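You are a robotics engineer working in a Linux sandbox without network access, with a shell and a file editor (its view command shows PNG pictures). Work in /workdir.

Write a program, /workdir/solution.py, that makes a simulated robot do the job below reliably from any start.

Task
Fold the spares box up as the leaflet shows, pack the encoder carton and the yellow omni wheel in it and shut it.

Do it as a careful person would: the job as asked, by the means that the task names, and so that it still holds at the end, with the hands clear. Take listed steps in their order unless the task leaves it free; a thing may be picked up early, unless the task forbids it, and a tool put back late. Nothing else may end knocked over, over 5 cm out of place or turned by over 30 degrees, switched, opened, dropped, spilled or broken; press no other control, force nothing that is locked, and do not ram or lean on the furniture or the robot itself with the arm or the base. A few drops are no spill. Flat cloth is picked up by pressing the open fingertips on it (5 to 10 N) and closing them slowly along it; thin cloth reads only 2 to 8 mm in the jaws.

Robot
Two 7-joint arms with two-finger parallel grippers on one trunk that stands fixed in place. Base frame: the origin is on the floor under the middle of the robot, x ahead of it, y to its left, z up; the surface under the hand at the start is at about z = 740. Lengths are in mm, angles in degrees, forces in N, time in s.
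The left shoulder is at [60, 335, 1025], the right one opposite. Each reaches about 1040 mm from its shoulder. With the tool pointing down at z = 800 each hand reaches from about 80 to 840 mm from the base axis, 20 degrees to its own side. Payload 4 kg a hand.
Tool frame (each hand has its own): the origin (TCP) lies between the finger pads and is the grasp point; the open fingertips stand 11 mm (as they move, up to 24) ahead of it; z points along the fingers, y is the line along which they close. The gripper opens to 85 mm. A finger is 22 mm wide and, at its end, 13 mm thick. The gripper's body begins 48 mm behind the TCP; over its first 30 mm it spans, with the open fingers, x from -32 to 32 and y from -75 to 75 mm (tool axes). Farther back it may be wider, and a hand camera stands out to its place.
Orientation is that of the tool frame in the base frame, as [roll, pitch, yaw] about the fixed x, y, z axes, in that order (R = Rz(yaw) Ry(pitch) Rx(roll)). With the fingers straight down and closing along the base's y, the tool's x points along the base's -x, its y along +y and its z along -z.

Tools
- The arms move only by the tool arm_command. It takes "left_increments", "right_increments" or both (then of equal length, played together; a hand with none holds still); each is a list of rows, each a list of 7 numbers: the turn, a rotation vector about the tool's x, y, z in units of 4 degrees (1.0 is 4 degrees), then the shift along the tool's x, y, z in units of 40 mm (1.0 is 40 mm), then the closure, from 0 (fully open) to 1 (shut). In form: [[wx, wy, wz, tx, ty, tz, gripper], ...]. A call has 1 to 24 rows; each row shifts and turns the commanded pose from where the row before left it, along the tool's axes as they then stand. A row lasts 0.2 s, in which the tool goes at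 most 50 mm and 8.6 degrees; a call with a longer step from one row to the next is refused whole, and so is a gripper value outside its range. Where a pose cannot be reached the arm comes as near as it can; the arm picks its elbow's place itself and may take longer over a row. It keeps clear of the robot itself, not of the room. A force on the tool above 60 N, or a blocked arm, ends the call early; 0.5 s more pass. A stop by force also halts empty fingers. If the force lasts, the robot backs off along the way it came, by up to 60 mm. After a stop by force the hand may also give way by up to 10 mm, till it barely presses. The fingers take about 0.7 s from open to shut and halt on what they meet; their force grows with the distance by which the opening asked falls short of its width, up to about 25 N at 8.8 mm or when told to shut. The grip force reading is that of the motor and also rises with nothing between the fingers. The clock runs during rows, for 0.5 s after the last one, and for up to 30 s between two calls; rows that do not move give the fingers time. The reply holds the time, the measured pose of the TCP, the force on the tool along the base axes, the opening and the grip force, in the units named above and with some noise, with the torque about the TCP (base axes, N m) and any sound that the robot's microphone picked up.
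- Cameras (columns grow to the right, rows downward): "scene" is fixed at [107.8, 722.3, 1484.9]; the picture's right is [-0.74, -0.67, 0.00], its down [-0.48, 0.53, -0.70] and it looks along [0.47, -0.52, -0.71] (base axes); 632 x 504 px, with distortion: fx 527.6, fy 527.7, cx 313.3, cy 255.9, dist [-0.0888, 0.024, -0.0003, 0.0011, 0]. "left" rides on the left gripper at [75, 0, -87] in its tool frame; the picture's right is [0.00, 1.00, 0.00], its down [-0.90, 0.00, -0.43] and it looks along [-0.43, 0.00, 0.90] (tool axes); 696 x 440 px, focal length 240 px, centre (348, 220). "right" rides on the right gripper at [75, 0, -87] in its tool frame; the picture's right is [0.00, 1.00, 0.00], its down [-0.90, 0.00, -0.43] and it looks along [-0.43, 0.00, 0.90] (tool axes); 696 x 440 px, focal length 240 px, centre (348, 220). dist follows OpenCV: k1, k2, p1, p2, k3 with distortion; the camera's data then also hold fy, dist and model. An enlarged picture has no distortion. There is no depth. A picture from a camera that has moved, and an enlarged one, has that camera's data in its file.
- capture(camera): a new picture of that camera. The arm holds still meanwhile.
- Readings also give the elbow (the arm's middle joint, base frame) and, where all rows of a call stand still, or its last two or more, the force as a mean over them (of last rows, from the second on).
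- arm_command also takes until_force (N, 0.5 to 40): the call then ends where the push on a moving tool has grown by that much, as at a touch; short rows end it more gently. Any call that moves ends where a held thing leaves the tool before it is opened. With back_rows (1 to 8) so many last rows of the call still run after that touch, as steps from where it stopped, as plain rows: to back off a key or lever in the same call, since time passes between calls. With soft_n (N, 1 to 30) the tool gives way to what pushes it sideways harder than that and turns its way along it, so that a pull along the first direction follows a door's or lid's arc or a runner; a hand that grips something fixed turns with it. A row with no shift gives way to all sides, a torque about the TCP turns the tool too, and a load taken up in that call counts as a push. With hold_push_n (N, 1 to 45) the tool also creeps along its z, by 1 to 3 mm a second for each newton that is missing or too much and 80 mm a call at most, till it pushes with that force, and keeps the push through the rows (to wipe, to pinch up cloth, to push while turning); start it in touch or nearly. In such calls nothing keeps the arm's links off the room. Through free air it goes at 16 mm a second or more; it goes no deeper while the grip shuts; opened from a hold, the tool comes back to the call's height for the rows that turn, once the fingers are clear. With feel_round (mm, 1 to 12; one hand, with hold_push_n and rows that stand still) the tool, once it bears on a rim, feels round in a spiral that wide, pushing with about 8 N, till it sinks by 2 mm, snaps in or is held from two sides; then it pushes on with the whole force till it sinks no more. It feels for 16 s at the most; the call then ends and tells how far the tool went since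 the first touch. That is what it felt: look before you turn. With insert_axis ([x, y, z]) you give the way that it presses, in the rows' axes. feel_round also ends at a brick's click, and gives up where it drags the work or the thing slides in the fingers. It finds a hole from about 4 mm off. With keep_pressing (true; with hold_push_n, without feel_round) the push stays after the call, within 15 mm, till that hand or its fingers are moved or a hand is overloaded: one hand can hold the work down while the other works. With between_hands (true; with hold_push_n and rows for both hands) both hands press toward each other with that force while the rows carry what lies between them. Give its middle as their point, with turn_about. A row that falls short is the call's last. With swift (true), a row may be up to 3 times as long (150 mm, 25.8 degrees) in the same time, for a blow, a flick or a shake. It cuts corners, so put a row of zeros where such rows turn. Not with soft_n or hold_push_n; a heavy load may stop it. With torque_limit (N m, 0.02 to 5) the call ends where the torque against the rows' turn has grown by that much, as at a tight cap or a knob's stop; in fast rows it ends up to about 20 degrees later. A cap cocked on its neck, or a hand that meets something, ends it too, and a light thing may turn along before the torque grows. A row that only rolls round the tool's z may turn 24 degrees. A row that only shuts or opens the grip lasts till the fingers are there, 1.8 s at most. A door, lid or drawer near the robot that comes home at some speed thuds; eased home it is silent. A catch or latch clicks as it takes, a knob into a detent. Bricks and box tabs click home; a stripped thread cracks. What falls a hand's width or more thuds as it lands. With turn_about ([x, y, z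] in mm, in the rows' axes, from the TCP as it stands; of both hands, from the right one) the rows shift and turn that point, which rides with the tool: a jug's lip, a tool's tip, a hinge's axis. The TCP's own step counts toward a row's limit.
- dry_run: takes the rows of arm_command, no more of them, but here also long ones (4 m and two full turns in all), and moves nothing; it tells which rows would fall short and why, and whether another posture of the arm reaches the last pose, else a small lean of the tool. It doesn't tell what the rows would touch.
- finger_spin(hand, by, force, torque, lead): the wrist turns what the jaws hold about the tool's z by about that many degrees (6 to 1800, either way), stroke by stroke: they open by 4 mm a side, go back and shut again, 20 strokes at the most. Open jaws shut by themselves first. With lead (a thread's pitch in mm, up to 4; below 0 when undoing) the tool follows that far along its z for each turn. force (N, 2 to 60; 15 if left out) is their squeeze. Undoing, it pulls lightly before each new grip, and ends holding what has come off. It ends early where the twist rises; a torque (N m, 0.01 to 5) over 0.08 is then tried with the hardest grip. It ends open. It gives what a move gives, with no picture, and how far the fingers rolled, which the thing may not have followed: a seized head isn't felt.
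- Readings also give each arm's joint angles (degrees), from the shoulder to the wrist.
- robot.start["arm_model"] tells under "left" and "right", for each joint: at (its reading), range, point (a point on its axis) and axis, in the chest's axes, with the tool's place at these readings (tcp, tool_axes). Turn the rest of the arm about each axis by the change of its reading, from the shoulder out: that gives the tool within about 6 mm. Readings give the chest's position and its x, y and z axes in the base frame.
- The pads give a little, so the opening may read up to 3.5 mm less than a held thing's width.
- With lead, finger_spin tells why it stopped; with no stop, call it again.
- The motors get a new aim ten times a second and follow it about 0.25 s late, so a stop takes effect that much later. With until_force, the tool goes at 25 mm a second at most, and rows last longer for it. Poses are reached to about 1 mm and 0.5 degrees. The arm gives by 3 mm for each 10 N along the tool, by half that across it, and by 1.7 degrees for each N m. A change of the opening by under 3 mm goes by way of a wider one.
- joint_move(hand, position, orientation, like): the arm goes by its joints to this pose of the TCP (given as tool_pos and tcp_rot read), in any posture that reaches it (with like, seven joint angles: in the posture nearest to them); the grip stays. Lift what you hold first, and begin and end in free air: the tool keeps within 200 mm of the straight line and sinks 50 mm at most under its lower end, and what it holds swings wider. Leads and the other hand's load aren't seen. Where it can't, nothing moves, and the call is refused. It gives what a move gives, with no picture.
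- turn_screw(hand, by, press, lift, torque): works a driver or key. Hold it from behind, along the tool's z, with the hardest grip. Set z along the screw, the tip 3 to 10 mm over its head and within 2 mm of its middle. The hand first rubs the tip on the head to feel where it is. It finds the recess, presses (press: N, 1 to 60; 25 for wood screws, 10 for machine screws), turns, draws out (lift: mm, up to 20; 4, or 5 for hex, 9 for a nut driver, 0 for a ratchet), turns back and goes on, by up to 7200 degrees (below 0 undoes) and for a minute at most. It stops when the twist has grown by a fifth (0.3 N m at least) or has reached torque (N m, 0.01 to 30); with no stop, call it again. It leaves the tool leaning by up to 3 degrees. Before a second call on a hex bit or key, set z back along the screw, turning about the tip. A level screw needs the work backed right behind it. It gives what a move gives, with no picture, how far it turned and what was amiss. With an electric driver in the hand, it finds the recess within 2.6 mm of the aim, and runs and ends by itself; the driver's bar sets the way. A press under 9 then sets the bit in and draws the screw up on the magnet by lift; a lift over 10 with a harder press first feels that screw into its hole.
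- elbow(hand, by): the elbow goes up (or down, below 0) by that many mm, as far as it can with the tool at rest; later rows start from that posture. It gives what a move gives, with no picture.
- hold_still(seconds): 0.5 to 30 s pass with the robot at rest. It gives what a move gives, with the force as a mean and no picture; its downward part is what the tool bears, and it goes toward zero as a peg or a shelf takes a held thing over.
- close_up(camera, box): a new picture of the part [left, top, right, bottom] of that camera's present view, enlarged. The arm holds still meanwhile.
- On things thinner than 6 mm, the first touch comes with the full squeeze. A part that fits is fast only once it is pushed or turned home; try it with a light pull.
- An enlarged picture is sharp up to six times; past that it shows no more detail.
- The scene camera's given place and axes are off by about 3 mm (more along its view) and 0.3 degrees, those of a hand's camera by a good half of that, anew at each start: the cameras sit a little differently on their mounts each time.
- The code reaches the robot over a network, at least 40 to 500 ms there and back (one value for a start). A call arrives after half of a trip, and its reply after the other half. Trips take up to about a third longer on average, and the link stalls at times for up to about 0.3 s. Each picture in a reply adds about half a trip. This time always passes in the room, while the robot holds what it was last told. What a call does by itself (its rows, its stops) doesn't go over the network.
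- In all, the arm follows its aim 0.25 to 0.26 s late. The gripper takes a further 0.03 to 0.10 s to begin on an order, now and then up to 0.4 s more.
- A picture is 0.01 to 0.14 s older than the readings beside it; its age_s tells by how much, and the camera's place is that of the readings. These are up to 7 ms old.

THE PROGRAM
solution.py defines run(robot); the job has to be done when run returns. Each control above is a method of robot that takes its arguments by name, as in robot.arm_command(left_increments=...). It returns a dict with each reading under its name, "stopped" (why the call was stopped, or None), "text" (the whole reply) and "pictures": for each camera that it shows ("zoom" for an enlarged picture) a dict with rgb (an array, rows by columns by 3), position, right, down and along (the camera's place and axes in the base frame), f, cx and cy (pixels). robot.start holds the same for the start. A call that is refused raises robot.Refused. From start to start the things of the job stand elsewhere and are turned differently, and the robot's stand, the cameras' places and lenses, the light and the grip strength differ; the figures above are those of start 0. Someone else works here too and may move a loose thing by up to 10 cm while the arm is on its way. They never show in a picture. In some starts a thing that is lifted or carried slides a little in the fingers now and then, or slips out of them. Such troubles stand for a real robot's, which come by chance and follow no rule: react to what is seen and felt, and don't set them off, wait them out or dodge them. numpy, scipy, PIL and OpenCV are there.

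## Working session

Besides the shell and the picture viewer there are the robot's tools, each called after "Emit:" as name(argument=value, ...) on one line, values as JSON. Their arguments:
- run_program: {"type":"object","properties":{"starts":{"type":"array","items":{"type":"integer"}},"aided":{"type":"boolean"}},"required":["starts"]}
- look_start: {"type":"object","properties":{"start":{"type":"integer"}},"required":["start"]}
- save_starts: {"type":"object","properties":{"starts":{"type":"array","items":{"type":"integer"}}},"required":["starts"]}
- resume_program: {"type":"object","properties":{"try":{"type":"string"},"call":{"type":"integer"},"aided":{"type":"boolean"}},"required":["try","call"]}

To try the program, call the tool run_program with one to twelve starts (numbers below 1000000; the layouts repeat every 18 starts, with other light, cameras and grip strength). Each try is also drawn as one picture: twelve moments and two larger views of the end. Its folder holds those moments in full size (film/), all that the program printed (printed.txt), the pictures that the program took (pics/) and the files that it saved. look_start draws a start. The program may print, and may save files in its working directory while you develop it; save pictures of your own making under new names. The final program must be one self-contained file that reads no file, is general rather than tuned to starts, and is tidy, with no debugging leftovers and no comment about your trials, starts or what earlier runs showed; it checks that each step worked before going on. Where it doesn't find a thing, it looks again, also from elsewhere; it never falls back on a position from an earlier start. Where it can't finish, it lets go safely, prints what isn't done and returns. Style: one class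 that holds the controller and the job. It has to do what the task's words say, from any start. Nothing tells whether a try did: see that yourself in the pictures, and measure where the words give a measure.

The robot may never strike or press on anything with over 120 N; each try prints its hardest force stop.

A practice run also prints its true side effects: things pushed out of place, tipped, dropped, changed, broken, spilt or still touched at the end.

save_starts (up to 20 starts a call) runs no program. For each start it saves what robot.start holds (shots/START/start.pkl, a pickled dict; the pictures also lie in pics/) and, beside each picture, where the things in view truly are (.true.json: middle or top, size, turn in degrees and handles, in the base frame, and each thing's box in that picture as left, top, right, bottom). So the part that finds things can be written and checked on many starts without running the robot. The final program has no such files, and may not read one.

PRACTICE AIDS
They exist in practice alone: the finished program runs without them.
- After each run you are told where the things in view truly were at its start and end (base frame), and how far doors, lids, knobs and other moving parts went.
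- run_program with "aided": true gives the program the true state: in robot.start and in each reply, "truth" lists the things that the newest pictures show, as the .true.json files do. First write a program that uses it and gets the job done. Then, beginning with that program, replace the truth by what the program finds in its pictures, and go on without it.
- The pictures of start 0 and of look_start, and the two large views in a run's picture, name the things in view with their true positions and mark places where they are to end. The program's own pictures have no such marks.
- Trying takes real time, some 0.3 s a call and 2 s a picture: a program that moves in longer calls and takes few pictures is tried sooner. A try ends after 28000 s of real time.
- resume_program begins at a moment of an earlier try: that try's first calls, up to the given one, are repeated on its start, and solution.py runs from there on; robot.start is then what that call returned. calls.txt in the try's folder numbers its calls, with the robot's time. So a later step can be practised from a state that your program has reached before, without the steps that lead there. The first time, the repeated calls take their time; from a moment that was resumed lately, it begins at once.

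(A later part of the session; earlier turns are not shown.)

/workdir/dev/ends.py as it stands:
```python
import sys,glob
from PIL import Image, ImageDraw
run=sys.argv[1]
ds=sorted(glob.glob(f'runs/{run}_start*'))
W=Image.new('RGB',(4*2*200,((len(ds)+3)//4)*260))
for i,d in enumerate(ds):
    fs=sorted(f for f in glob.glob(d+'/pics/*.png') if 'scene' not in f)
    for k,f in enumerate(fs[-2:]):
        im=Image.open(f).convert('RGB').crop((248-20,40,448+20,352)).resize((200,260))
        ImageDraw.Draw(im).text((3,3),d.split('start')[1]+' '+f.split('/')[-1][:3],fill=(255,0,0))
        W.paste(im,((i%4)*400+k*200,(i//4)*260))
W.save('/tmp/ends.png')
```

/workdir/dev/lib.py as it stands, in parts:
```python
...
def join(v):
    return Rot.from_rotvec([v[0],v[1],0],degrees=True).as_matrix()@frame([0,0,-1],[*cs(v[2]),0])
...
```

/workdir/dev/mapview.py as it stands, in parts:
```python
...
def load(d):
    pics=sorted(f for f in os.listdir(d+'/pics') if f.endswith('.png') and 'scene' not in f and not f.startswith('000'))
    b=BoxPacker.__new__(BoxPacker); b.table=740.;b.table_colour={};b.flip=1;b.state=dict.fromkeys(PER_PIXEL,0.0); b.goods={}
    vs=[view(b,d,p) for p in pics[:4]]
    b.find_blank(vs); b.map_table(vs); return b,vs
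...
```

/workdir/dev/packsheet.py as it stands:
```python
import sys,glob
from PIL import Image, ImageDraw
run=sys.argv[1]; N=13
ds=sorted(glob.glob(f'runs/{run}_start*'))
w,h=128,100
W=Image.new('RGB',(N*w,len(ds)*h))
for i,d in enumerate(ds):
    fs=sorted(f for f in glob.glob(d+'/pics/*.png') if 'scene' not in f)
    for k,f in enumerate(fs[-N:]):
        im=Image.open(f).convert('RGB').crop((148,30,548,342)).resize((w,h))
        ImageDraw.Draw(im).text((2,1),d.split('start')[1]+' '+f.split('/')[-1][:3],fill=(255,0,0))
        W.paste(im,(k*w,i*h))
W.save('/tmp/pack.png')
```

View /tmp/ends.png

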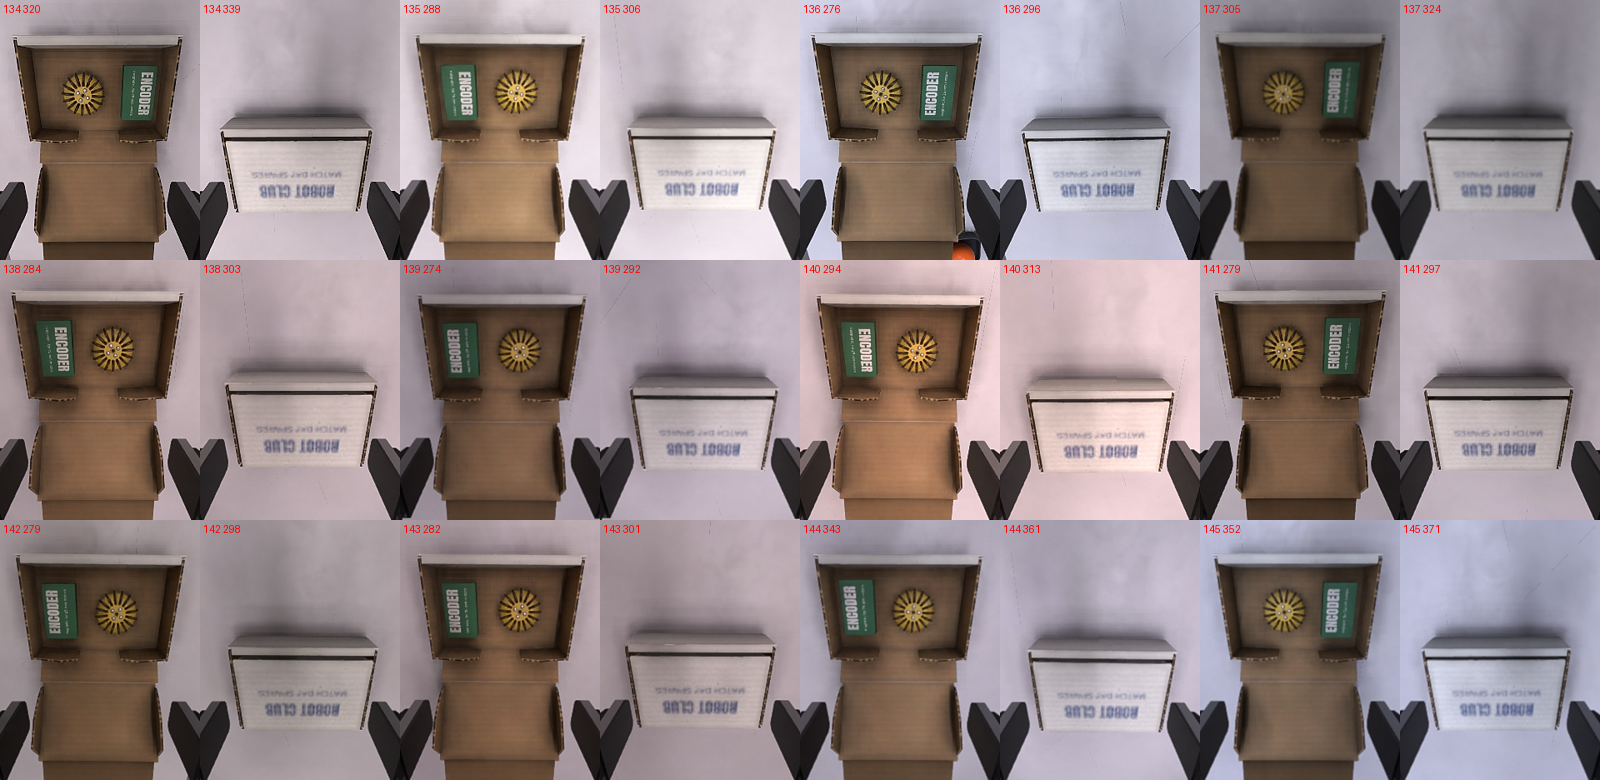

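View /tmp/pack.png

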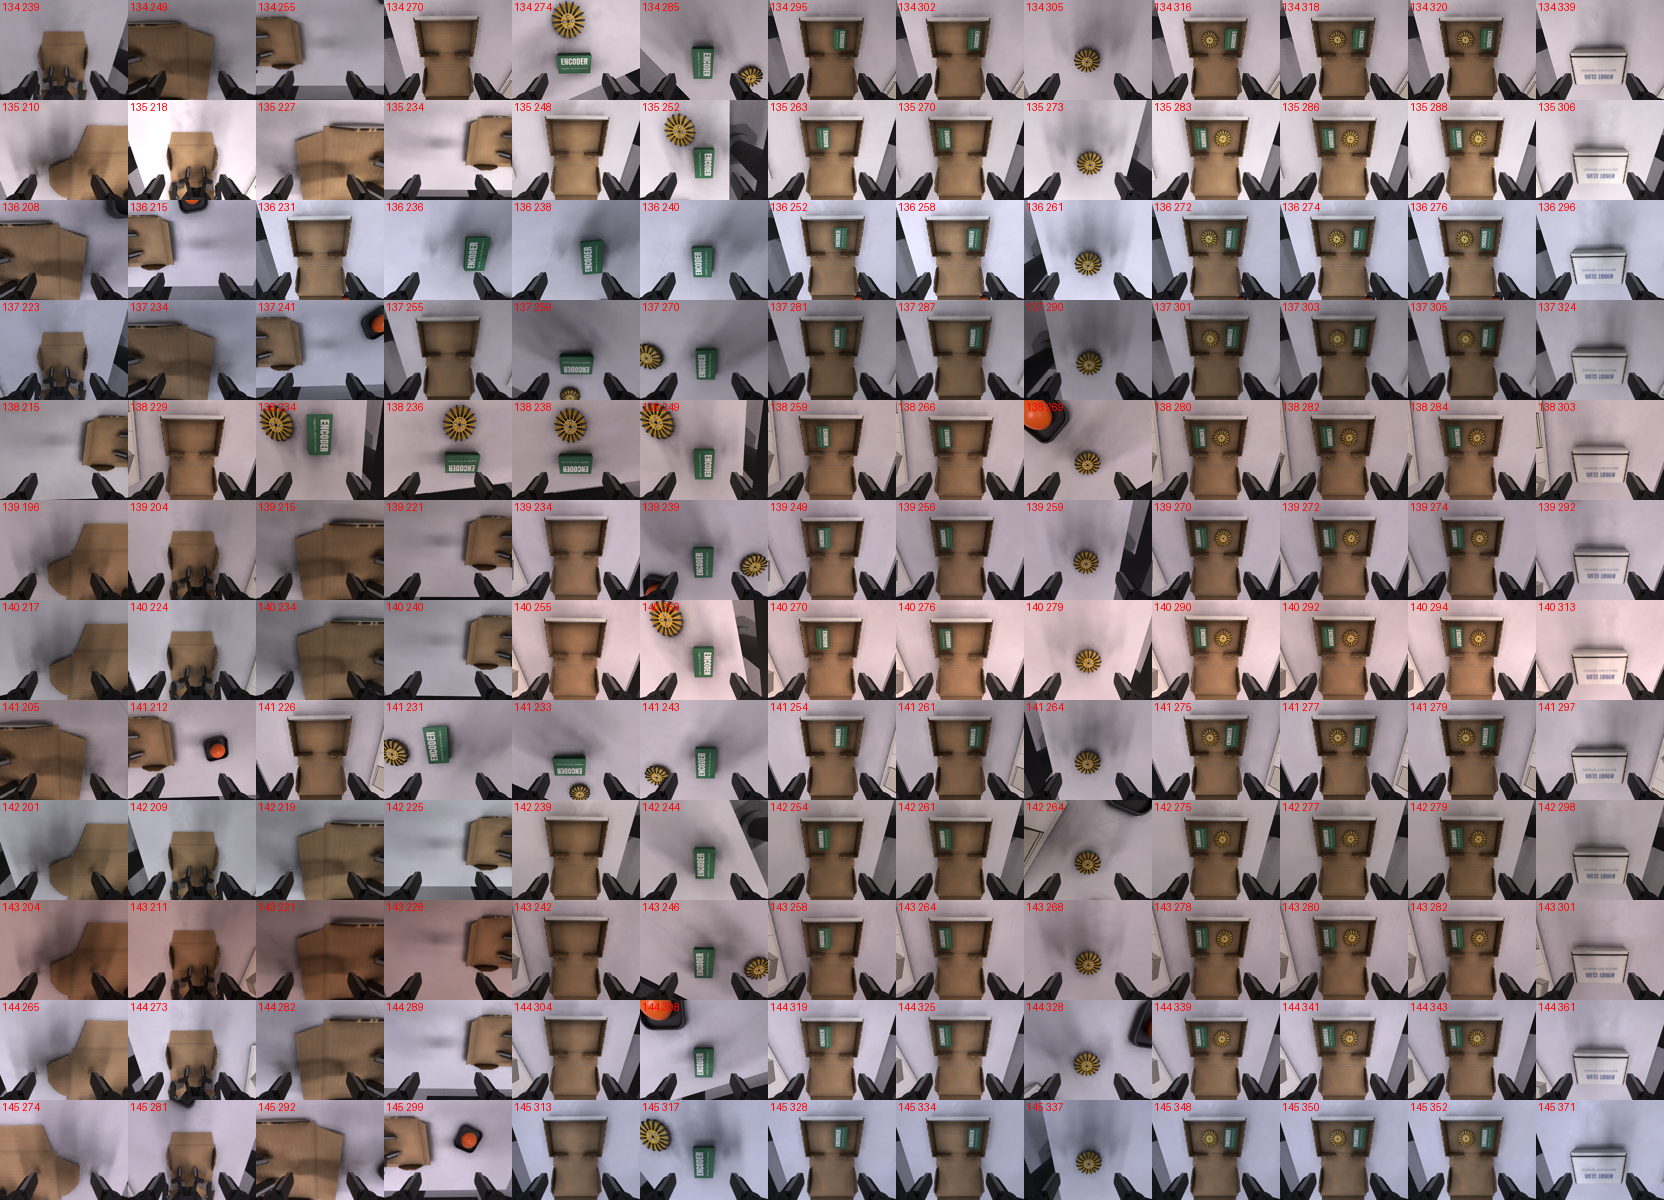

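Emit:
run_program(starts=[146,147,148,149,150,151,152,153,154,155,156,157], aided=false)

```text
start 146: the program ran to its end; ended at 638 s after 287 calls; force stops 0; side effects: none; picture: runs/086_start146/film.png
truly, at the start (base frame, mm): spares box middle [420.0, -173.0, 741.0], turned -67.0 degrees; encoder carton middle [452.0, 152.0, 749.0], turned -175.0 degrees; spares box inside top [422.0, -173.0, 743.0], turned -67.0 degrees; yellow omni wheel middle [580.0, -318.0, 748.0], turned 140.0 degrees; spares box right side middle [461.0, -270.0, 741.0], turned to -0.0 degrees (shut 90.0, open 0.0); spares box right front ear middle [385.0, -302.0, 741.0], turned to -0.0 degrees (shut 90.0, open 0.0); spares box left lid wing middle [530.0, -26.0, 741.0], turned to 0.0 degrees (shut 90.0, open 0.0); spares box right back ear middle [534.0, -240.0, 741.0], turned to 0.0 degrees (shut 90.0, open 0.0); spares box left back ear middle [454.0, -46.0, 741.0], turned to 0.0 degrees (shut 90.0, open 0.0); spares box front wall middle [346.0, -204.0, 741.0], turned to -0.0 degrees (shut 90.0, open 0.0); spares box wall top middle [321.0, -214.0, 741.0], turned to -0.0 degrees (shut 90.0, open 0.0); spares box lid middle [564.0, -114.0, 741.0], turned to -0.0 degrees (shut 90.0, open 0.0); spares box lid flap middle [629.0, -87.0, 741.0], turned to 0.0 degrees (shut 90.0, open 0.0); orange ball middle [602.0, -442.0, 765.0], turned 96.0 degrees; spares box inner wall middle [297.0, -224.0, 741.0], turned to -0.0 degrees (shut 90.0, open 0.0); spares box back wall middle [495.0, -142.0, 741.0], turned to -0.0 degrees (shut 90.0, open 0.0)
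truly, at the end (base frame, mm): spares box middle [478.0, -6.0, 741.0], turned -1.0 degrees; orange ball middle [602.0, -442.0, 765.0], turned 96.0 degrees; ball dish middle [602.0, -442.0, 749.0], turned -87.0 degrees
truly, parts that move: spares box right side turns from 90 (shut) to 0 (open) degrees: -0 at the start, -0 to 146.5 on the way, 89.2 at the end; spares box right front ear turns from 90 (shut) to 0 (open) degrees: -0 at the start, -27.9 to 155.3 on the way, 89.6 at the end; spares box left lid wing turns from 90 (shut) to 0 (open) degrees: 0 at the start, 0 to 168.8 on the way, 98.2 at the end; spares box right back ear turns from 90 (shut) to 0 (open) degrees: 0 at the start, -27.9 to 155.8 on the way, 89.4 at the end; spares box left back ear turns from 90 (shut) to 0 (open) degrees: 0 at the start, -49.8 to 155.6 on the way, 89.4 at the end; spares box front wall turns from 90 (shut) to 0 (open) degrees: -0 at the start, -0.1 to 90.5 on the way, 89.4 at the end; spares box wall top turns from 90 (shut) to 0 (open) degrees: -0 at the start, -0 to 104 on the way, 82 at the end; spares box lid turns from 90 (shut) to 0 (open) degrees: -0 at the start, -0.2 to 92.2 on the way, 92.2 at the end
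The box is folded, packed and shut.

start 147: the program ran to its end; ended at 733 s after 308 calls; force stops 0; side effects: none; picture: runs/086_start147/film.png
truly, at the start (base frame, mm): spares box middle [471.0, 153.0, 741.0], turned -179.0 degrees; encoder carton middle [464.0, 374.0, 749.0], turned -167.0 degrees; spares box inside top [471.0, 151.0, 743.0], turned -179.0 degrees; yellow omni wheel middle [336.0, -240.0, 748.0], turned 156.0 degrees; orange ball middle [635.0, -145.0, 765.0], turned 105.0 degrees; spares box lid flap middle [477.0, -73.0, 741.0], turned to 0.0 degrees (shut 90.0, open 0.0); spares box left lid wing middle [569.0, -2.0, 741.0], turned to 0.0 degrees (shut 90.0, open 0.0); ball dish middle [635.0, -145.0, 749.0], turned -78.0 degrees; spares box lid middle [475.0, -2.0, 741.0], turned to -0.0 degrees (shut 90.0, open 0.0); spares box left back ear middle [578.0, 76.0, 741.0], turned to 0.0 degrees (shut 90.0, open 0.0); spares box inner wall middle [468.0, 287.0, 741.0], turned to 0.0 degrees (shut 90.0, open 0.0); spares box right lid wing middle [381.0, -7.0, 741.0], turned to 0.0 degrees (shut 90.0, open 0.0); spares box back wall middle [473.0, 73.0, 741.0], turned to -0.0 degrees (shut 90.0, open 0.0); spares box wall top middle [468.0, 260.0, 741.0], turned to -0.0 degrees (shut 90.0, open 0.0); spares box front wall middle [469.0, 233.0, 741.0], turned to -0.0 degrees (shut 90.0, open 0.0); spares box right front ear middle [364.0, 233.0, 741.0], turned to -0.0 degrees (shut 90.0, open 0.0)
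truly, at the end (base frame, mm): leaflet middle [714.0, 240.0, 873.0], turned -85.0 degrees
truly, parts that move: spares box lid flap turns from 90 (shut) to 0 (open) degrees: 0 at the start, 0 to 110.3 on the way, 87.1 at the end; spares box left lid wing turns from 90 (shut) to 0 (open) degrees: 0 at the start, 0 to 167 on the way, 92.8 at the end; spares box lid turns from 90 (shut) to 0 (open) degrees: -0 at the start, -0.3 to 92.4 on the way, 92.4 at the end; spares box left back ear turns from 90 (shut) to 0 (open) degrees: 0 at the start, -27.9 to 153.4 on the way, 89.4 at the end; spares box inner wall turns from 90 (shut) to 0 (open) degrees: 0 at the start, 0 to 109.5 on the way, 94.5 at the end; spares box right lid wing turns from 90 (shut) to 0 (open) degrees: 0 at the start, 0 to 166.4 on the way, 97.2 at the end; spares box back wall turns from 90 (shut) to 0 (open) degrees: -0 at the start, -0.2 to 90.5 on the way, 87.3 at the end; spares box wall top turns from 90 (shut) to 0 (open) degrees: -0 at the start, -0 to 104.1 on the way, 84.6 at the end
The box is folded, packed and shut.

start 148: the program ran to its end; ended at 565 s after 282 calls; force stops 0; side effects: none; picture: runs/086_start148/film.png
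truly, at the start (base frame, mm): spares box middle [522.0, 66.0, 741.0], turned -26.0 degrees; encoder carton middle [387.0, 325.0, 749.0], turned 167.0 degrees; spares box inside top [522.0, 67.0, 743.0], turned -26.0 degrees; yellow omni wheel middle [442.0, -159.0, 748.0], turned 131.0 degrees; spares box left lid wing middle [507.0, 249.0, 741.0], turned to 0.0 degrees (shut 90.0, open 0.0); spares box inner wall middle [463.0, -54.0, 741.0], turned to 0.0 degrees (shut 90.0, open 0.0); spares box wall top middle [475.0, -30.0, 741.0], turned to -0.0 degrees (shut 90.0, open 0.0); spares box left back ear middle [463.0, 184.0, 741.0], turned to 0.0 degrees (shut 90.0, open 0.0); spares box front wall middle [486.0, -6.0, 741.0], turned to -0.0 degrees (shut 90.0, open 0.0); spares box lid middle [590.0, 205.0, 741.0], turned to -0.0 degrees (shut 90.0, open 0.0); spares box right front ear middle [580.0, -54.0, 741.0], turned to -0.0 degrees (shut 90.0, open 0.0); spares box left front ear middle [391.0, 38.0, 741.0], turned to -0.0 degrees (shut 90.0, open 0.0); spares box lid flap middle [621.0, 269.0, 741.0], turned to 0.0 degrees (shut 90.0, open 0.0); spares box back wall middle [557.0, 138.0, 741.0], turned to -0.0 degrees (shut 90.0, open 0.0); spares box left side middle [427.0, 112.0, 741.0], turned to -0.0 degrees (shut 90.0, open 0.0); spares box right side middle [616.0, 20.0, 741.0], turned to -0.0 degrees (shut 90.0, open 0.0)
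truly, at the end (base frame, mm): spares box middle [477.0, 22.0, 741.0], turned 1.0 degrees; orange ball middle [530.0, -352.0, 765.0], turned 123.0 degrees; ball dish middle [530.0, -352.0, 749.0], turned -60.0 degrees
truly, parts that move: spares box left lid wing turns from 90 (shut) to 0 (open) degrees: 0 at the start, 0 to 166.3 on the way, 96 at the end; spares box inner wall turns from 90 (shut) to 0 (open) degrees: 0 at the start, 0 to 109.4 on the way, 98 at the end; spares box wall top turns from 90 (shut) to 0 (open) degrees: -0 at the start, -0 to 100.2 on the way, 81 at the end; spares box left back ear turns from 90 (shut) to 0 (open) degrees: 0 at the start, -48.8 to 155.9 on the way, 89.4 at the end; spares box front wall turns from 90 (shut) to 0 (open) degrees: -0 at the start, -0.1 to 90.5 on the way, 89.5 at the end; spares box lid turns from 90 (shut) to 0 (open) degrees: -0 at the start, -0.2 to 92.2 on the way, 92.2 at the end; spares box right front ear turns from 90 (shut) to 0 (open) degrees: -0 at the start, -25.9 to 155.1 on the way, 89.6 at the end; spares box left front ear turns from 90 (shut) to 0 (open) degrees: -0 at the start, -48.8 to 157 on the way, 89.6 at the end
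The box is folded, packed and shut.

start 149: the program ran to its end; ended at 674 s after 291 calls; force stops 0; side effects: none; picture: runs/086_start149/film.png
truly, at the start (base frame, mm): spares box middle [460.0, -23.0, 741.0], turned -35.0 degrees; encoder carton middle [457.0, 270.0, 749.0], turned -50.0 degrees; spares box inside top [461.0, -22.0, 743.0], turned -35.0 degrees; yellow omni wheel middle [368.0, -185.0, 748.0], turned 44.0 degrees; spares box left lid wing middle [473.0, 160.0, 741.0], turned to 0.0 degrees (shut 90.0, open 0.0); spares box lid flap middle [589.0, 161.0, 741.0], turned to 0.0 degrees (shut 90.0, open 0.0); spares box left back ear middle [419.0, 102.0, 741.0], turned to 0.0 degrees (shut 90.0, open 0.0); spares box lid middle [549.0, 104.0, 741.0], turned to -0.0 degrees (shut 90.0, open 0.0); spares box inner wall middle [383.0, -133.0, 741.0], turned to 0.0 degrees (shut 90.0, open 0.0); spares box back wall middle [506.0, 42.0, 741.0], turned to -0.0 degrees (shut 90.0, open 0.0); spares box wall top middle [398.0, -111.0, 741.0], turned to -0.0 degrees (shut 90.0, open 0.0); spares box right front ear middle [498.0, -151.0, 741.0], turned to -0.0 degrees (shut 90.0, open 0.0); spares box front wall middle [414.0, -89.0, 741.0], turned to -0.0 degrees (shut 90.0, open 0.0); orange ball middle [498.0, -363.0, 765.0], turned 57.0 degrees; spares box left side middle [373.0, 37.0, 741.0], turned to -0.0 degrees (shut 90.0, open 0.0); spares box right lid wing middle [627.0, 52.0, 741.0], turned to 0.0 degrees (shut 90.0, open 0.0)
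truly, at the end (base frame, mm): spares box middle [478.0, -3.0, 741.0], turned -2.0 degrees; orange ball middle [498.0, -363.0, 765.0], turned 57.0 degrees; ball dish middle [498.0, -363.0, 749.0], turned -126.0 degrees
truly, parts that move: spares box left lid wing turns from 90 (shut) to 0 (open) degrees: 0 at the start, 0 to 165.7 on the way, 96.2 at the end; spares box lid flap turns from 90 (shut) to 0 (open) degrees: 0 at the start, 0 to 108.1 on the way, 87.3 at the end; spares box left back ear turns from 90 (shut) to 0 (open) degrees: 0 at the start, -55.6 to 153.7 on the way, 89.4 at the end; spares box lid turns from 90 (shut) to 0 (open) degrees: -0 at the start, -0.2 to 92.2 on the way, 92.2 at the end; spares box inner wall turns from 90 (shut) to 0 (open) degrees: 0 at the start, 0 to 110.1 on the way, 97.6 at the end; spares box back wall turns from 90 (shut) to 0 (open) degrees: -0 at the start, -0.2 to 90.5 on the way, 87.3 at the end; spares box wall top turns from 90 (shut) to 0 (open) degrees: -0 at the start, -0 to 101.3 on the way, 81.4 at the end; spares box right front ear turns from 90 (shut) to 0 (open) degrees: -0 at the start, -27.9 to 158.4 on the way, 89.6 at the end
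The box is folded, packed and shut.

start 150: the program ran to its end; ended at 659 s after 320 calls; force stops 0; side effects: none; picture: runs/086_start150/film.png
truly, at the start (base frame, mm): spares box middle [569.0, 183.0, 741.0], turned 179.0 degrees; encoder carton middle [425.0, 343.0, 749.0], turned 148.0 degrees; spares box inside top [569.0, 182.0, 743.0], turned 179.0 degrees; yellow omni wheel middle [492.0, -217.0, 748.0], turned -143.0 degrees; spares box inner wall middle [571.0, 317.0, 741.0], turned to 0.0 degrees (shut 90.0, open 0.0); spares box right lid wing middle [472.0, 27.0, 741.0], turned to 0.0 degrees (shut 90.0, open 0.0); spares box wall top middle [571.0, 291.0, 741.0], turned to -0.0 degrees (shut 90.0, open 0.0); spares box lid flap middle [565.0, -42.0, 741.0], turned to 0.0 degrees (shut 90.0, open 0.0); spares box front wall middle [570.0, 264.0, 741.0], turned to -0.0 degrees (shut 90.0, open 0.0); spares box right front ear middle [465.0, 268.0, 741.0], turned to -0.0 degrees (shut 90.0, open 0.0); spares box lid middle [566.0, 28.0, 741.0], turned to -0.0 degrees (shut 90.0, open 0.0); spares box right back ear middle [462.0, 106.0, 741.0], turned to 0.0 degrees (shut 90.0, open 0.0); spares box left front ear middle [675.0, 264.0, 741.0], turned to -0.0 degrees (shut 90.0, open 0.0); spares box back wall middle [567.0, 103.0, 741.0], turned to -0.0 degrees (shut 90.0, open 0.0); spares box right side middle [463.0, 185.0, 741.0], turned to -0.0 degrees (shut 90.0, open 0.0); spares box left lid wing middle [660.0, 24.0, 741.0], turned to 0.0 degrees (shut 90.0, open 0.0)
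truly, at the end (base frame, mm): spares box middle [507.0, 21.0, 741.0], turned -1.0 degrees
truly, parts that move: spares box inner wall turns from 90 (shut) to 0 (open) degrees: 0 at the start, 0 to 109.9 on the way, 97.5 at the end; spares box right lid wing turns from 90 (shut) to 0 (open) degrees: 0 at the start, 0 to 166.5 on the way, 92 at the end; spares box wall top turns from 90 (shut) to 0 (open) degrees: -0 at the start, -0 to 104.2 on the way, 81.5 at the end; spares box lid flap turns from 90 (shut) to 0 (open) degrees: 0 at the start, 0 to 110.6 on the way, 87.3 at the end; spares box front wall turns from 90 (shut) to 0 (open) degrees: -0 at the start, -0.1 to 90.5 on the way, 89.4 at the end; spares box right front ear turns from 90 (shut) to 0 (open) degrees: -0 at the start, -27.9 to 154 on the way, 89.6 at the end; spares box lid turns from 90 (shut) to 0 (open) degrees: -0 at the start, -0.2 to 92.3 on the way, 92.3 at the end; spares box right back ear turns from 90 (shut) to 0 (open) degrees: 0 at the start, -27.9 to 156.2 on the way, 89.4 at the end
The box is folded, packed and shut.

start 151: the program ran to its end; ended at 620 s after 314 calls; force stops 0; side effects: none; picture: runs/086_start151/film.png
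truly, at the start (base frame, mm): spares box middle [656.0, 59.0, 741.0], turned 56.0 degrees; encoder carton middle [481.0, 332.0, 749.0], turned -78.0 degrees; spares box inside top [654.0, 59.0, 743.0], turned 56.0 degrees; yellow omni wheel middle [442.0, -59.0, 748.0], turned -113.0 degrees; spares box left side middle [597.0, -29.0, 741.0], turned to -0.0 degrees (shut 90.0, open 0.0); spares box left back ear middle [531.0, 16.0, 741.0], turned to 0.0 degrees (shut 90.0, open 0.0); spares box left front ear middle [665.0, -75.0, 741.0], turned to -0.0 degrees (shut 90.0, open 0.0); orange ball middle [631.0, -234.0, 765.0], turned 126.0 degrees; spares box left lid wing middle [472.0, 69.0, 741.0], turned to 0.0 degrees (shut 90.0, open 0.0); ball dish middle [631.0, -234.0, 749.0], turned -57.0 degrees; spares box back wall middle [589.0, 103.0, 741.0], turned to -0.0 degrees (shut 90.0, open 0.0); spares box front wall middle [722.0, 14.0, 741.0], turned to -0.0 degrees (shut 90.0, open 0.0); spares box wall top middle [744.0, -1.0, 741.0], turned to -0.0 degrees (shut 90.0, open 0.0); spares box lid middle [527.0, 145.0, 741.0], turned to -0.0 degrees (shut 90.0, open 0.0); spares box inner wall middle [766.0, -16.0, 741.0], turned to 0.0 degrees (shut 90.0, open 0.0); spares box lid flap middle [468.0, 185.0, 741.0], turned to 0.0 degrees (shut 90.0, open 0.0)
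truly, at the end (base frame, mm): orange ball middle [631.0, -234.0, 765.0], turned 126.0 degrees; ball dish middle [631.0, -234.0, 749.0], turned -57.0 degrees
truly, parts that move: spares box left side turns from 90 (shut) to 0 (open) degrees: -0 at the start, -0 to 145.8 on the way, 89.9 at the end; spares box left back ear turns from 90 (shut) to 0 (open) degrees: 0 at the start, -26.9 to 156.7 on the way, 89.4 at the end; spares box left front ear turns from 90 (shut) to 0 (open) degrees: -0 at the start, -26.9 to 156.3 on the way, 89.6 at the end; spares box left lid wing turns from 90 (shut) to 0 (open) degrees: 0 at the start, 0 to 165.7 on the way, 91.3 at the end; spares box back wall turns from 90 (shut) to 0 (open) degrees: -0 at the start, -0.2 to 90.5 on the way, 87.3 at the end; spares box front wall turns from 90 (shut) to 0 (open) degrees: -0 at the start, -0.1 to 90.5 on the way, 89.5 at the end; spares box wall top turns from 90 (shut) to 0 (open) degrees: -0 at the start, -0 to 101.8 on the way, 81 at the end; spares box lid turns from 90 (shut) to 0 (open) degrees: -0 at the start, -0.2 to 92.2 on the way, 92.2 at the end
The box is folded, packed and shut.

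start 152: the program ran to its end; ended at 551 s after 285 calls; force stops 0; side effects: none; picture: runs/086_start152/film.png
truly, at the start (base frame, mm): spares box middle [518.0, -120.0, 741.0], turned -106.0 degrees; encoder carton middle [397.0, 139.0, 749.0], turned -121.0 degrees; spares box inside top [520.0, -120.0, 743.0], turned -106.0 degrees; yellow omni wheel middle [491.0, -352.0, 748.0], turned -141.0 degrees; orange ball middle [662.0, -477.0, 765.0], turned 131.0 degrees; ball dish middle [662.0, -477.0, 749.0], turned -52.0 degrees; spares box left side middle [548.0, -19.0, 741.0], turned to -0.0 degrees (shut 90.0, open 0.0); spares box left front ear middle [469.0, 4.0, 741.0], turned to -0.0 degrees (shut 90.0, open 0.0); spares box right back ear middle [565.0, -243.0, 741.0], turned to 0.0 degrees (shut 90.0, open 0.0); spares box right lid wing middle [643.0, -254.0, 741.0], turned to 0.0 degrees (shut 90.0, open 0.0); spares box left back ear middle [624.0, -42.0, 741.0], turned to 0.0 degrees (shut 90.0, open 0.0); spares box right side middle [489.0, -221.0, 741.0], turned to -0.0 degrees (shut 90.0, open 0.0); spares box front wall middle [441.0, -97.0, 741.0], turned to -0.0 degrees (shut 90.0, open 0.0); spares box wall top middle [416.0, -89.0, 741.0], turned to -0.0 degrees (shut 90.0, open 0.0); spares box left lid wing middle [696.0, -74.0, 741.0], turned to 0.0 degrees (shut 90.0, open 0.0); spares box inner wall middle [390.0, -82.0, 741.0], turned to 0.0 degrees (shut 90.0, open 0.0)
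truly, at the end (base frame, mm): spares box middle [505.0, -10.0, 741.0], turned -178.0 degrees; orange ball middle [662.0, -477.0, 765.0], turned 131.0 degrees; ball dish middle [662.0, -477.0, 749.0], turned -52.0 degrees
truly, parts that move: spares box left side turns from 90 (shut) to 0 (open) degrees: -0 at the start, -0 to 146.1 on the way, 89.4 at the end; spares box left front ear turns from 90 (shut) to 0 (open) degrees: -0 at the start, -27.5 to 156.2 on the way, 89.6 at the end; spares box right back ear turns from 90 (shut) to 0 (open) degrees: 0 at the start, -57.5 to 157.6 on the way, 89.4 at the end; spares box right lid wing turns from 90 (shut) to 0 (open) degrees: 0 at the start, 0 to 162.9 on the way, 94.3 at the end; spares box left back ear turns from 90 (shut) to 0 (open) degrees: 0 at the start, -27.5 to 154.6 on the way, 89.4 at the end; spares box right side turns from 90 (shut) to 0 (open) degrees: -0 at the start, -0 to 154.4 on the way, 90 at the end; spares box front wall turns from 90 (shut) to 0 (open) degrees: -0 at the start, -0.1 to 90.5 on the way, 89.4 at the end; spares box wall top turns from 90 (shut) to 0 (open) degrees: -0 at the start, -0 to 106.9 on the way, 81.8 at the end
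The box is folded, packed and shut.

start 153: the program ran to its end; ended at 615 s after 277 calls; force stops 0; side effects: none; picture: runs/086_start153/film.png
truly, at the start (base frame, mm): spares box middle [458.0, 42.0, 741.0], turned 43.0 degrees; encoder carton middle [577.0, 262.0, 749.0], turned 116.0 degrees; spares box inside top [457.0, 43.0, 743.0], turned 43.0 degrees; yellow omni wheel middle [354.0, -183.0, 748.0], turned 53.0 degrees; spares box left front ear middle [439.0, -90.0, 741.0], turned to -0.0 degrees (shut 90.0, open 0.0); spares box right lid wing middle [418.0, 221.0, 741.0], turned to 0.0 degrees (shut 90.0, open 0.0); spares box left side middle [382.0, -30.0, 741.0], turned to -0.0 degrees (shut 90.0, open 0.0); spares box right back ear middle [480.0, 172.0, 741.0], turned to 0.0 degrees (shut 90.0, open 0.0); spares box lid middle [352.0, 155.0, 741.0], turned to -0.0 degrees (shut 90.0, open 0.0); spares box wall top middle [532.0, -36.0, 741.0], turned to -0.0 degrees (shut 90.0, open 0.0); spares box inner wall middle [550.0, -55.0, 741.0], turned to -0.0 degrees (shut 90.0, open 0.0); spares box front wall middle [514.0, -16.0, 741.0], turned to -0.0 degrees (shut 90.0, open 0.0); spares box back wall middle [403.0, 101.0, 741.0], turned to -0.0 degrees (shut 90.0, open 0.0); spares box lid flap middle [303.0, 206.0, 741.0], turned to 0.0 degrees (shut 90.0, open 0.0); spares box right side middle [535.0, 115.0, 741.0], turned to -0.0 degrees (shut 90.0, open 0.0); spares box left back ear middle [327.0, 28.0, 741.0], turned to 0.0 degrees (shut 90.0, open 0.0)
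truly, at the end (base frame, mm): spares box middle [472.0, -26.0, 741.0], turned -1.0 degrees; encoder carton middle [522.0, -30.0, 752.0], turned 89.0 degrees; orange ball middle [549.0, -386.0, 765.0], turned 115.0 degrees; ball dish middle [549.0, -386.0, 749.0], turned -68.0 degrees
truly, parts that move: spares box left front ear turns from 90 (shut) to 0 (open) degrees: -0 at the start, -44.4 to 157.7 on the way, 89.6 at the end; spares box right lid wing turns from 90 (shut) to 0 (open) degrees: 0 at the start, 0 to 166.9 on the way, 92.3 at the end; spares box left side turns from 90 (shut) to 0 (open) degrees: -0 at the start, -0 to 150.7 on the way, 89.8 at the end; spares box right back ear turns from 90 (shut) to 0 (open) degrees: 0 at the start, -27.9 to 156.3 on the way, 89.4 at the end; spares box lid turns from 90 (shut) to 0 (open) degrees: -0 at the start, -0.3 to 92.2 on the way, 92.2 at the end; spares box wall top turns from 90 (shut) to 0 (open) degrees: -0 at the start, -0 to 105.6 on the way, 81.6 at the end; spares box inner wall turns from 90 (shut) to 0 (open) degrees: -0 at the start, -0 to 110.3 on the way, 97.5 at the end; spares box front wall turns from 90 (shut) to 0 (open) degrees: -0 at the start, -0.1 to 90.1 on the way, 89.4 at the end
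The box is folded, packed and shut.

start 154: the program ran to its end; ended at 633 s after 265 calls; force stops 0; side effects: none; picture: runs/086_start154/film.png
truly, at the start (base frame, mm): spares box middle [478.0, 19.0, 741.0], turned -165.0 degrees; encoder carton middle [619.0, 439.0, 749.0], turned 108.0 degrees; spares box inside top [478.0, 17.0, 743.0], turned -165.0 degrees; yellow omni wheel middle [452.0, -339.0, 748.0], turned -55.0 degrees; spares box inner wall middle [444.0, 148.0, 741.0], turned to 0.0 degrees (shut 90.0, open 0.0); spares box wall top middle [451.0, 122.0, 741.0], turned to -0.0 degrees (shut 90.0, open 0.0); spares box left front ear middle [559.0, 125.0, 741.0], turned to -0.0 degrees (shut 90.0, open 0.0); spares box front wall middle [458.0, 96.0, 741.0], turned to -0.0 degrees (shut 90.0, open 0.0); spares box lid middle [517.0, -132.0, 741.0], turned to -0.0 degrees (shut 90.0, open 0.0); spares box lid flap middle [535.0, -200.0, 741.0], turned to 0.0 degrees (shut 90.0, open 0.0); spares box back wall middle [498.0, -59.0, 741.0], turned to -0.0 degrees (shut 90.0, open 0.0); spares box left lid wing middle [608.0, -111.0, 741.0], turned to 0.0 degrees (shut 90.0, open 0.0); spares box right lid wing middle [427.0, -158.0, 741.0], turned to 0.0 degrees (shut 90.0, open 0.0); spares box left side middle [580.0, 45.0, 741.0], turned to -0.0 degrees (shut 90.0, open 0.0); spares box left back ear middle [599.0, -32.0, 741.0], turned to 0.0 degrees (shut 90.0, open 0.0); spares box right back ear middle [396.0, -85.0, 741.0], turned to 0.0 degrees (shut 90.0, open 0.0)
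truly, at the end (base frame, mm): orange ball middle [630.0, -300.0, 765.0], turned 102.0 degrees; ball dish middle [630.0, -300.0, 749.0], turned -81.0 degrees
truly, parts that move: spares box inner wall turns from 90 (shut) to 0 (open) degrees: 0 at the start, 0 to 109.3 on the way, 96.9 at the end; spares box wall top turns from 90 (shut) to 0 (open) degrees: -0 at the start, -0 to 103.8 on the way, 82.2 at the end; spares box left front ear turns from 90 (shut) to 0 (open) degrees: -0 at the start, -23.5 to 155.8 on the way, 89.6 at the end; spares box front wall turns from 90 (shut) to 0 (open) degrees: -0 at the start, -0.1 to 90.6 on the way, 89.4 at the end; spares box lid turns from 90 (shut) to 0 (open) degrees: -0 at the start, -0.3 to 92.2 on the way, 92.2 at the end; spares box lid flap turns from 90 (shut) to 0 (open) degrees: 0 at the start, 0 to 108.3 on the way, 87.3 at the end; spares box back wall turns from 90 (shut) to 0 (open) degrees: -0 at the start, -0.2 to 90.5 on the way, 87.3 at the end; spares box left lid wing turns from 90 (shut) to 0 (open) degrees: 0 at the start, 0 to 165.8 on the way, 92 at the end
The box is folded, packed and shut.

start 155: the program ran to its end; ended at 557 s after 289 calls; force stops 0; side effects: none; picture: runs/086_start155/film.png
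truly, at the start (base frame, mm): spares box middle [634.0, -141.0, 741.0], turned 171.0 degrees; encoder carton middle [490.0, 129.0, 749.0], turned 128.0 degrees; spares box inside top [634.0, -143.0, 743.0], turned 171.0 degrees; yellow omni wheel middle [428.0, -453.0, 748.0], turned -144.0 degrees; spares box right front ear middle [544.0, -43.0, 741.0], turned to -0.0 degrees (shut 90.0, open 0.0); spares box inner wall middle [656.0, -9.0, 741.0], turned to 0.0 degrees (shut 90.0, open 0.0); orange ball middle [565.0, -462.0, 765.0], turned 126.0 degrees; spares box wall top middle [651.0, -35.0, 741.0], turned to -0.0 degrees (shut 90.0, open 0.0); spares box front wall middle [647.0, -62.0, 741.0], turned to -0.0 degrees (shut 90.0, open 0.0); ball dish middle [565.0, -462.0, 749.0], turned -57.0 degrees; spares box right lid wing middle [517.0, -282.0, 741.0], turned to 0.0 degrees (shut 90.0, open 0.0); spares box right side middle [531.0, -124.0, 741.0], turned to -0.0 degrees (shut 90.0, open 0.0); spares box lid flap middle [599.0, -364.0, 741.0], turned to 0.0 degrees (shut 90.0, open 0.0); spares box lid middle [610.0, -294.0, 741.0], turned to -0.0 degrees (shut 90.0, open 0.0); spares box right back ear middle [518.0, -203.0, 741.0], turned to 0.0 degrees (shut 90.0, open 0.0); spares box left front ear middle [751.0, -76.0, 741.0], turned to -0.0 degrees (shut 90.0, open 0.0)
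truly, at the end (base frame, mm): spares box middle [511.0, -5.0, 741.0], turned 179.0 degrees; orange ball middle [565.0, -462.0, 765.0], turned 126.0 degrees; ball dish middle [565.0, -462.0, 749.0], turned -57.0 degrees
truly, parts that move: spares box right front ear turns from 90 (shut) to 0 (open) degrees: -0 at the start, -49.4 to 158.4 on the way, 89.6 at the end; spares box inner wall turns from 90 (shut) to 0 (open) degrees: 0 at the start, -1.5 to 110.2 on the way, 97.4 at the end; spares box wall top turns from 90 (shut) to 0 (open) degrees: -0 at the start, -0 to 102.1 on the way, 81.6 at the end; spares box front wall turns from 90 (shut) to 0 (open) degrees: -0 at the start, -0.1 to 90.5 on the way, 89.4 at the end; spares box right lid wing turns from 90 (shut) to 0 (open) degrees: 0 at the start, 0 to 167.2 on the way, 96.5 at the end; spares box right side turns from 90 (shut) to 0 (open) degrees: -0 at the start, -0.1 to 152.1 on the way, 89.8 at the end; spares box lid flap turns from 90 (shut) to 0 (open) degrees: 0 at the start, 0 to 104.9 on the way, 87.3 at the end; spares box lid turns from 90 (shut) to 0 (open) degrees: -0 at the start, -0.2 to 92.2 on the way, 92.2 at the end
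The box is folded, packed and shut.

start 156: the program ran to its end; ended at 535 s after 257 calls; force stops 0; side effects: none; picture: runs/086_start156/film.png
truly, at the start (base frame, mm): spares box middle [390.0, -86.0, 741.0], turned -3.0 degrees; encoder carton middle [376.0, 287.0, 749.0], turned 90.0 degrees; spares box inside top [390.0, -84.0, 743.0], turned -3.0 degrees; yellow omni wheel middle [382.0, -317.0, 748.0], turned 135.0 degrees; spares box right lid wing middle [492.0, 67.0, 741.0], turned to 0.0 degrees (shut 90.0, open 0.0); spares box lid middle [398.0, 69.0, 741.0], turned to -0.0 degrees (shut 90.0, open 0.0); spares box lid flap middle [401.0, 140.0, 741.0], turned to 0.0 degrees (shut 90.0, open 0.0); spares box back wall middle [394.0, -5.0, 741.0], turned to -0.0 degrees (shut 90.0, open 0.0); spares box inner wall middle [383.0, -219.0, 741.0], turned to 0.0 degrees (shut 90.0, open 0.0); spares box wall top middle [384.0, -193.0, 741.0], turned to -0.0 degrees (shut 90.0, open 0.0); spares box right back ear middle [499.0, -11.0, 741.0], turned to 0.0 degrees (shut 90.0, open 0.0); spares box front wall middle [386.0, -166.0, 741.0], turned to -0.0 degrees (shut 90.0, open 0.0); orange ball middle [497.0, -328.0, 765.0], turned 92.0 degrees; spares box right front ear middle [491.0, -173.0, 741.0], turned to -0.0 degrees (shut 90.0, open 0.0); spares box left lid wing middle [304.0, 77.0, 741.0], turned to 0.0 degrees (shut 90.0, open 0.0); spares box left front ear middle [281.0, -163.0, 741.0], turned to -0.0 degrees (shut 90.0, open 0.0)
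truly, at the end (base frame, mm): spares box middle [472.0, -20.0, 741.0], turned -2.0 degrees; orange ball middle [497.0, -328.0, 765.0], turned 92.0 degrees; ball dish middle [497.0, -328.0, 749.0], turned -91.0 degrees
truly, parts that move: spares box right lid wing turns from 90 (shut) to 0 (open) degrees: 0 at the start, 0 to 163.8 on the way, 90.1 at the end; spares box lid turns from 90 (shut) to 0 (open) degrees: -0 at the start, -0.2 to 92.2 on the way, 92.2 at the end; spares box lid flap turns from 90 (shut) to 0 (open) degrees: 0 at the start, 0 to 104.9 on the way, 87.3 at the end; spares box back wall turns from 90 (shut) to 0 (open) degrees: -0 at the start, -0.2 to 90.5 on the way, 87.3 at the end; spares box inner wall turns from 90 (shut) to 0 (open) degrees: 0 at the start, -0.3 to 110.2 on the way, 98.9 at the end; spares box wall top turns from 90 (shut) to 0 (open) degrees: -0 at the start, -0 to 101.8 on the way, 80.1 at the end; spares box right back ear turns from 90 (shut) to 0 (open) degrees: 0 at the start, -27.9 to 156.3 on the way, 89.4 at the end; spares box front wall turns from 90 (shut) to 0 (open) degrees: -0 at the start, -0.1 to 90.7 on the way, 89.5 at the end
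The box is folded, packed and shut.

start 157: the program ran to its end; ended at 628 s after 278 calls; force stops 0; side effects: none; picture: runs/086_start157/film.png
truly, at the start (base frame, mm): spares box middle [492.0, 23.0, 741.0], turned -33.0 degrees; encoder carton middle [304.0, 183.0, 749.0], turned -110.0 degrees; spares box inside top [493.0, 25.0, 743.0], turned -33.0 degrees; yellow omni wheel middle [310.0, -202.0, 748.0], turned -61.0 degrees; orange ball middle [539.0, -219.0, 765.0], turned 56.0 degrees; spares box left lid wing middle [500.0, 207.0, 741.0], turned to 0.0 degrees (shut 90.0, open 0.0); ball dish middle [539.0, -219.0, 749.0], turned -127.0 degrees; spares box left back ear middle [448.0, 147.0, 741.0], turned to 0.0 degrees (shut 90.0, open 0.0); spares box right front ear middle [535.0, -103.0, 741.0], turned to -0.0 degrees (shut 90.0, open 0.0); spares box lid flap middle [616.0, 212.0, 741.0], turned to 0.0 degrees (shut 90.0, open 0.0); spares box lid middle [578.0, 153.0, 741.0], turned to -0.0 degrees (shut 90.0, open 0.0); spares box inner wall middle [419.0, -88.0, 741.0], turned to 0.0 degrees (shut 90.0, open 0.0); spares box back wall middle [536.0, 90.0, 741.0], turned to -0.0 degrees (shut 90.0, open 0.0); spares box wall top middle [434.0, -66.0, 741.0], turned to -0.0 degrees (shut 90.0, open 0.0); spares box left side middle [404.0, 81.0, 741.0], turned to -0.0 degrees (shut 90.0, open 0.0); spares box front wall middle [448.0, -44.0, 741.0], turned to -0.0 degrees (shut 90.0, open 0.0)
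truly, at the end (base frame, mm): spares box middle [466.0, 24.0, 741.0], turned -1.0 degrees; orange ball middle [539.0, -219.0, 765.0], turned 56.0 degrees; ball dish middle [539.0, -219.0, 749.0], turned -127.0 degrees
truly, parts that move: spares box left lid wing turns from 90 (shut) to 0 (open) degrees: 0 at the start, 0 to 165.2 on the way, 96.1 at the end; spares box left back ear turns from 90 (shut) to 0 (open) degrees: 0 at the start, -51.4 to 157.2 on the way, 89.4 at the end; spares box right front ear turns from 90 (shut) to 0 (open) degrees: -0 at the start, -27.9 to 154.5 on the way, 89.6 at the end; spares box lid flap turns from 90 (shut) to 0 (open) degrees: 0 at the start, 0 to 109 on the way, 87.2 at the end; spares box lid turns from 90 (shut) to 0 (open) degrees: -0 at the start, -0.2 to 92.3 on the way, 92.3 at the end; spares box inner wall turns from 90 (shut) to 0 (open) degrees: 0 at the start, 0 to 108.6 on the way, 96.1 at the end; spares box back wall turns from 90 (shut) to 0 (open) degrees: -0 at the start, -0.2 to 90.5 on the way, 87.3 at the end; spares box wall top turns from 90 (shut) to 0 (open) degrees: -0 at the start, -0 to 101.4 on the way, 83 at the end
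The box is folded, packed and shut.
```

```bash
cd /workdir && python3 dev/ends.py 086 && python3 dev/packsheet.py 086 && cmp solution.py runs/086_start157/solution.py && cmp solution.py runs/085_start134/solution.py && echo same && cat > /tmp/seq.py <<'E'
import sys,glob,json
for run in sys.argv[1:]:
    for d in sorted(glob.glob(f'runs/{run}_start*')):
        out=[]
        for f in sorted(glob.glob(d+'/pics/*.json')):
            if 'scene' in f: continue
            j=json.load(open(f)); z=j['position'][2]
            out.append(('S' if z>1130 else 'h' if z>1075 else 'm' if z>1025 else 'k' if z>940 else 'g' if z>880 else 'b'))
        print(d[-3:],''.join(out))
E
python3 /tmp/seq.py 084 085 086
```

```text
same
122 SSSSSSgghkkkkghkkkkbkbkkkkkkbkkbkbkbkkgkkgkkkk
123 ShSSSSkkghkkkkbkbkkkkkkkbkkbkbkbkkggkkgkkkk
124 SSSSSSkkkkghkkkkbkbkkkkkkbkkbkbkbkkgkkgkkkk
125 ShSSSSkkghkkkkbkbkkkkkkbkkbkbkbkkgkkgkkkk
126 hhSSSSghkkkkkkkkkkkkghkkkkbkbkkkkkkbkkbkbkbkkgkkgkkkk
127 SSSSSSghkkkkkkkkkkkkghkkkkbkbkkkkkkbkkbkbkbkkgkkgkkkk
128 mhSSSSghkkkkkkghkkkkbkbkkkkkkbkkbkbkbkkgkkgkkkk
129 mhSSSSkkghkkkkkkkkbkbkkkkkkbkkbkbkbkkgkkgkkkk
130 hhSSSSghkkghkkkkbkbkkkkkkkkkbkbkbkkgkkgkkkk
131 ShSSSSghghkkghkkkkbkbkkkkkkbkkbkbkbkkgkkgkkkk
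132 SmSSSSkkkkkkkkkkkkkkkkghkkkkbkbkkkkkkkkkbkbkbkkgkkgkkkk
133 hSSSSSghkkkkghkkkkbkbkkkkkkkkkbkbkbkkgkkgkkkk
134 hSSSSSghkkkkkkghkkkkbkbkkkkkkkkkbkbkbkkggkkgkkkk
135 hSSSSSghkkkkghkkkkbkbkkkkkkbkkbkbkbkkgkkgkkkk
136 hhSSSSkkghkkkkbkbkkkkkkbkkbkbkbkkgggkkgkkkk
137 hSSSSSghkkkkghkkkkbkbkkkkkkbkkbkbkbkkggkkgkkkk
138 hSSSSSkkghkkkkbkbkkkkkkbkkbkbkbkkggggkkgkkkk
139 hSSSSSkkghkkkkkkbkbkkkkkkbkkbkbkbkkgkkgkkkk
140 hSSSSSghkkkkghkkkkbkbkkkkkkbkkbkbkbkkgkkgkkkk
141 SmSSSSkkghkkkkbkbkkkkkkbkkbkbkbkkgggkkgkkkk
142 hhSSSSkkkkghkkkkbkbkkkkkkbkkbkbkbkkgkkgkkkk
143 hhSSSSkkghkkkkkkbkbkkkkkkbkkbkbkbkkgkkgkkkk
144 ShSSSSghkkkkkkkkkkkkghkkkkbkbkkkkkkbkkbkbkbkkgkkgkkkk
145 mhSSSSghkkkkkkkkkkkkkkghkkkkbkbkkkkkkbkkbkbkbkkgkkgkkkk
146 SSSSSSghkkkkkkghkkkkbkbkkkkkkkbkkbkbkbkkgkkgkkkk
147 SmSSSSkkkkghkkkkkkkkbkbkkkkkkbkkbkbkbkkgkhSSSSgkkgkkkk
148 SSSSSSghkkghkkkkbkbkkkkkkbkkbkbkbkkgkhggkkgkkkk
149 hSSSSSghghkkkkghkkkkbkbkkkkkkbkkbkbkbkkgkkgkkkk
150 hhSSSSkkkkkkkkkkkkkkkkghkkkkbkbkkkkkkbkkbkbkbkkgkkgkkkk
151 SmSSSSghkkkkkkkkkkkkghkkkkbkbkkkkkkbkkbkbkbkkgkkgkkkk
152 ShSSSSghkkkkkkghkkkkbkbkkkkkkbkkbkbkbkkgkkgkkkk
153 SSSSSSghkkkkghkkkkbkbkkkkkkkbkkbkbkbkkgkkgkkkk
154 hhSSSSkkkkghkkkkbkbkkkkkkbkkbkbkbkkgkkgkkkk
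155 hSSSSSghkkkkghkkkkbkbkkkkkkkkkbkbkbkkggkkgkkkk
156 SSSSSSkkghkkkkbkbkkkkkkkbkkbkbkbkkgkkgkkkk
157 hSSSSSghkkkkghkkkkbkbkkkkkkbkkbkbkbkkgkkgkkkk
```

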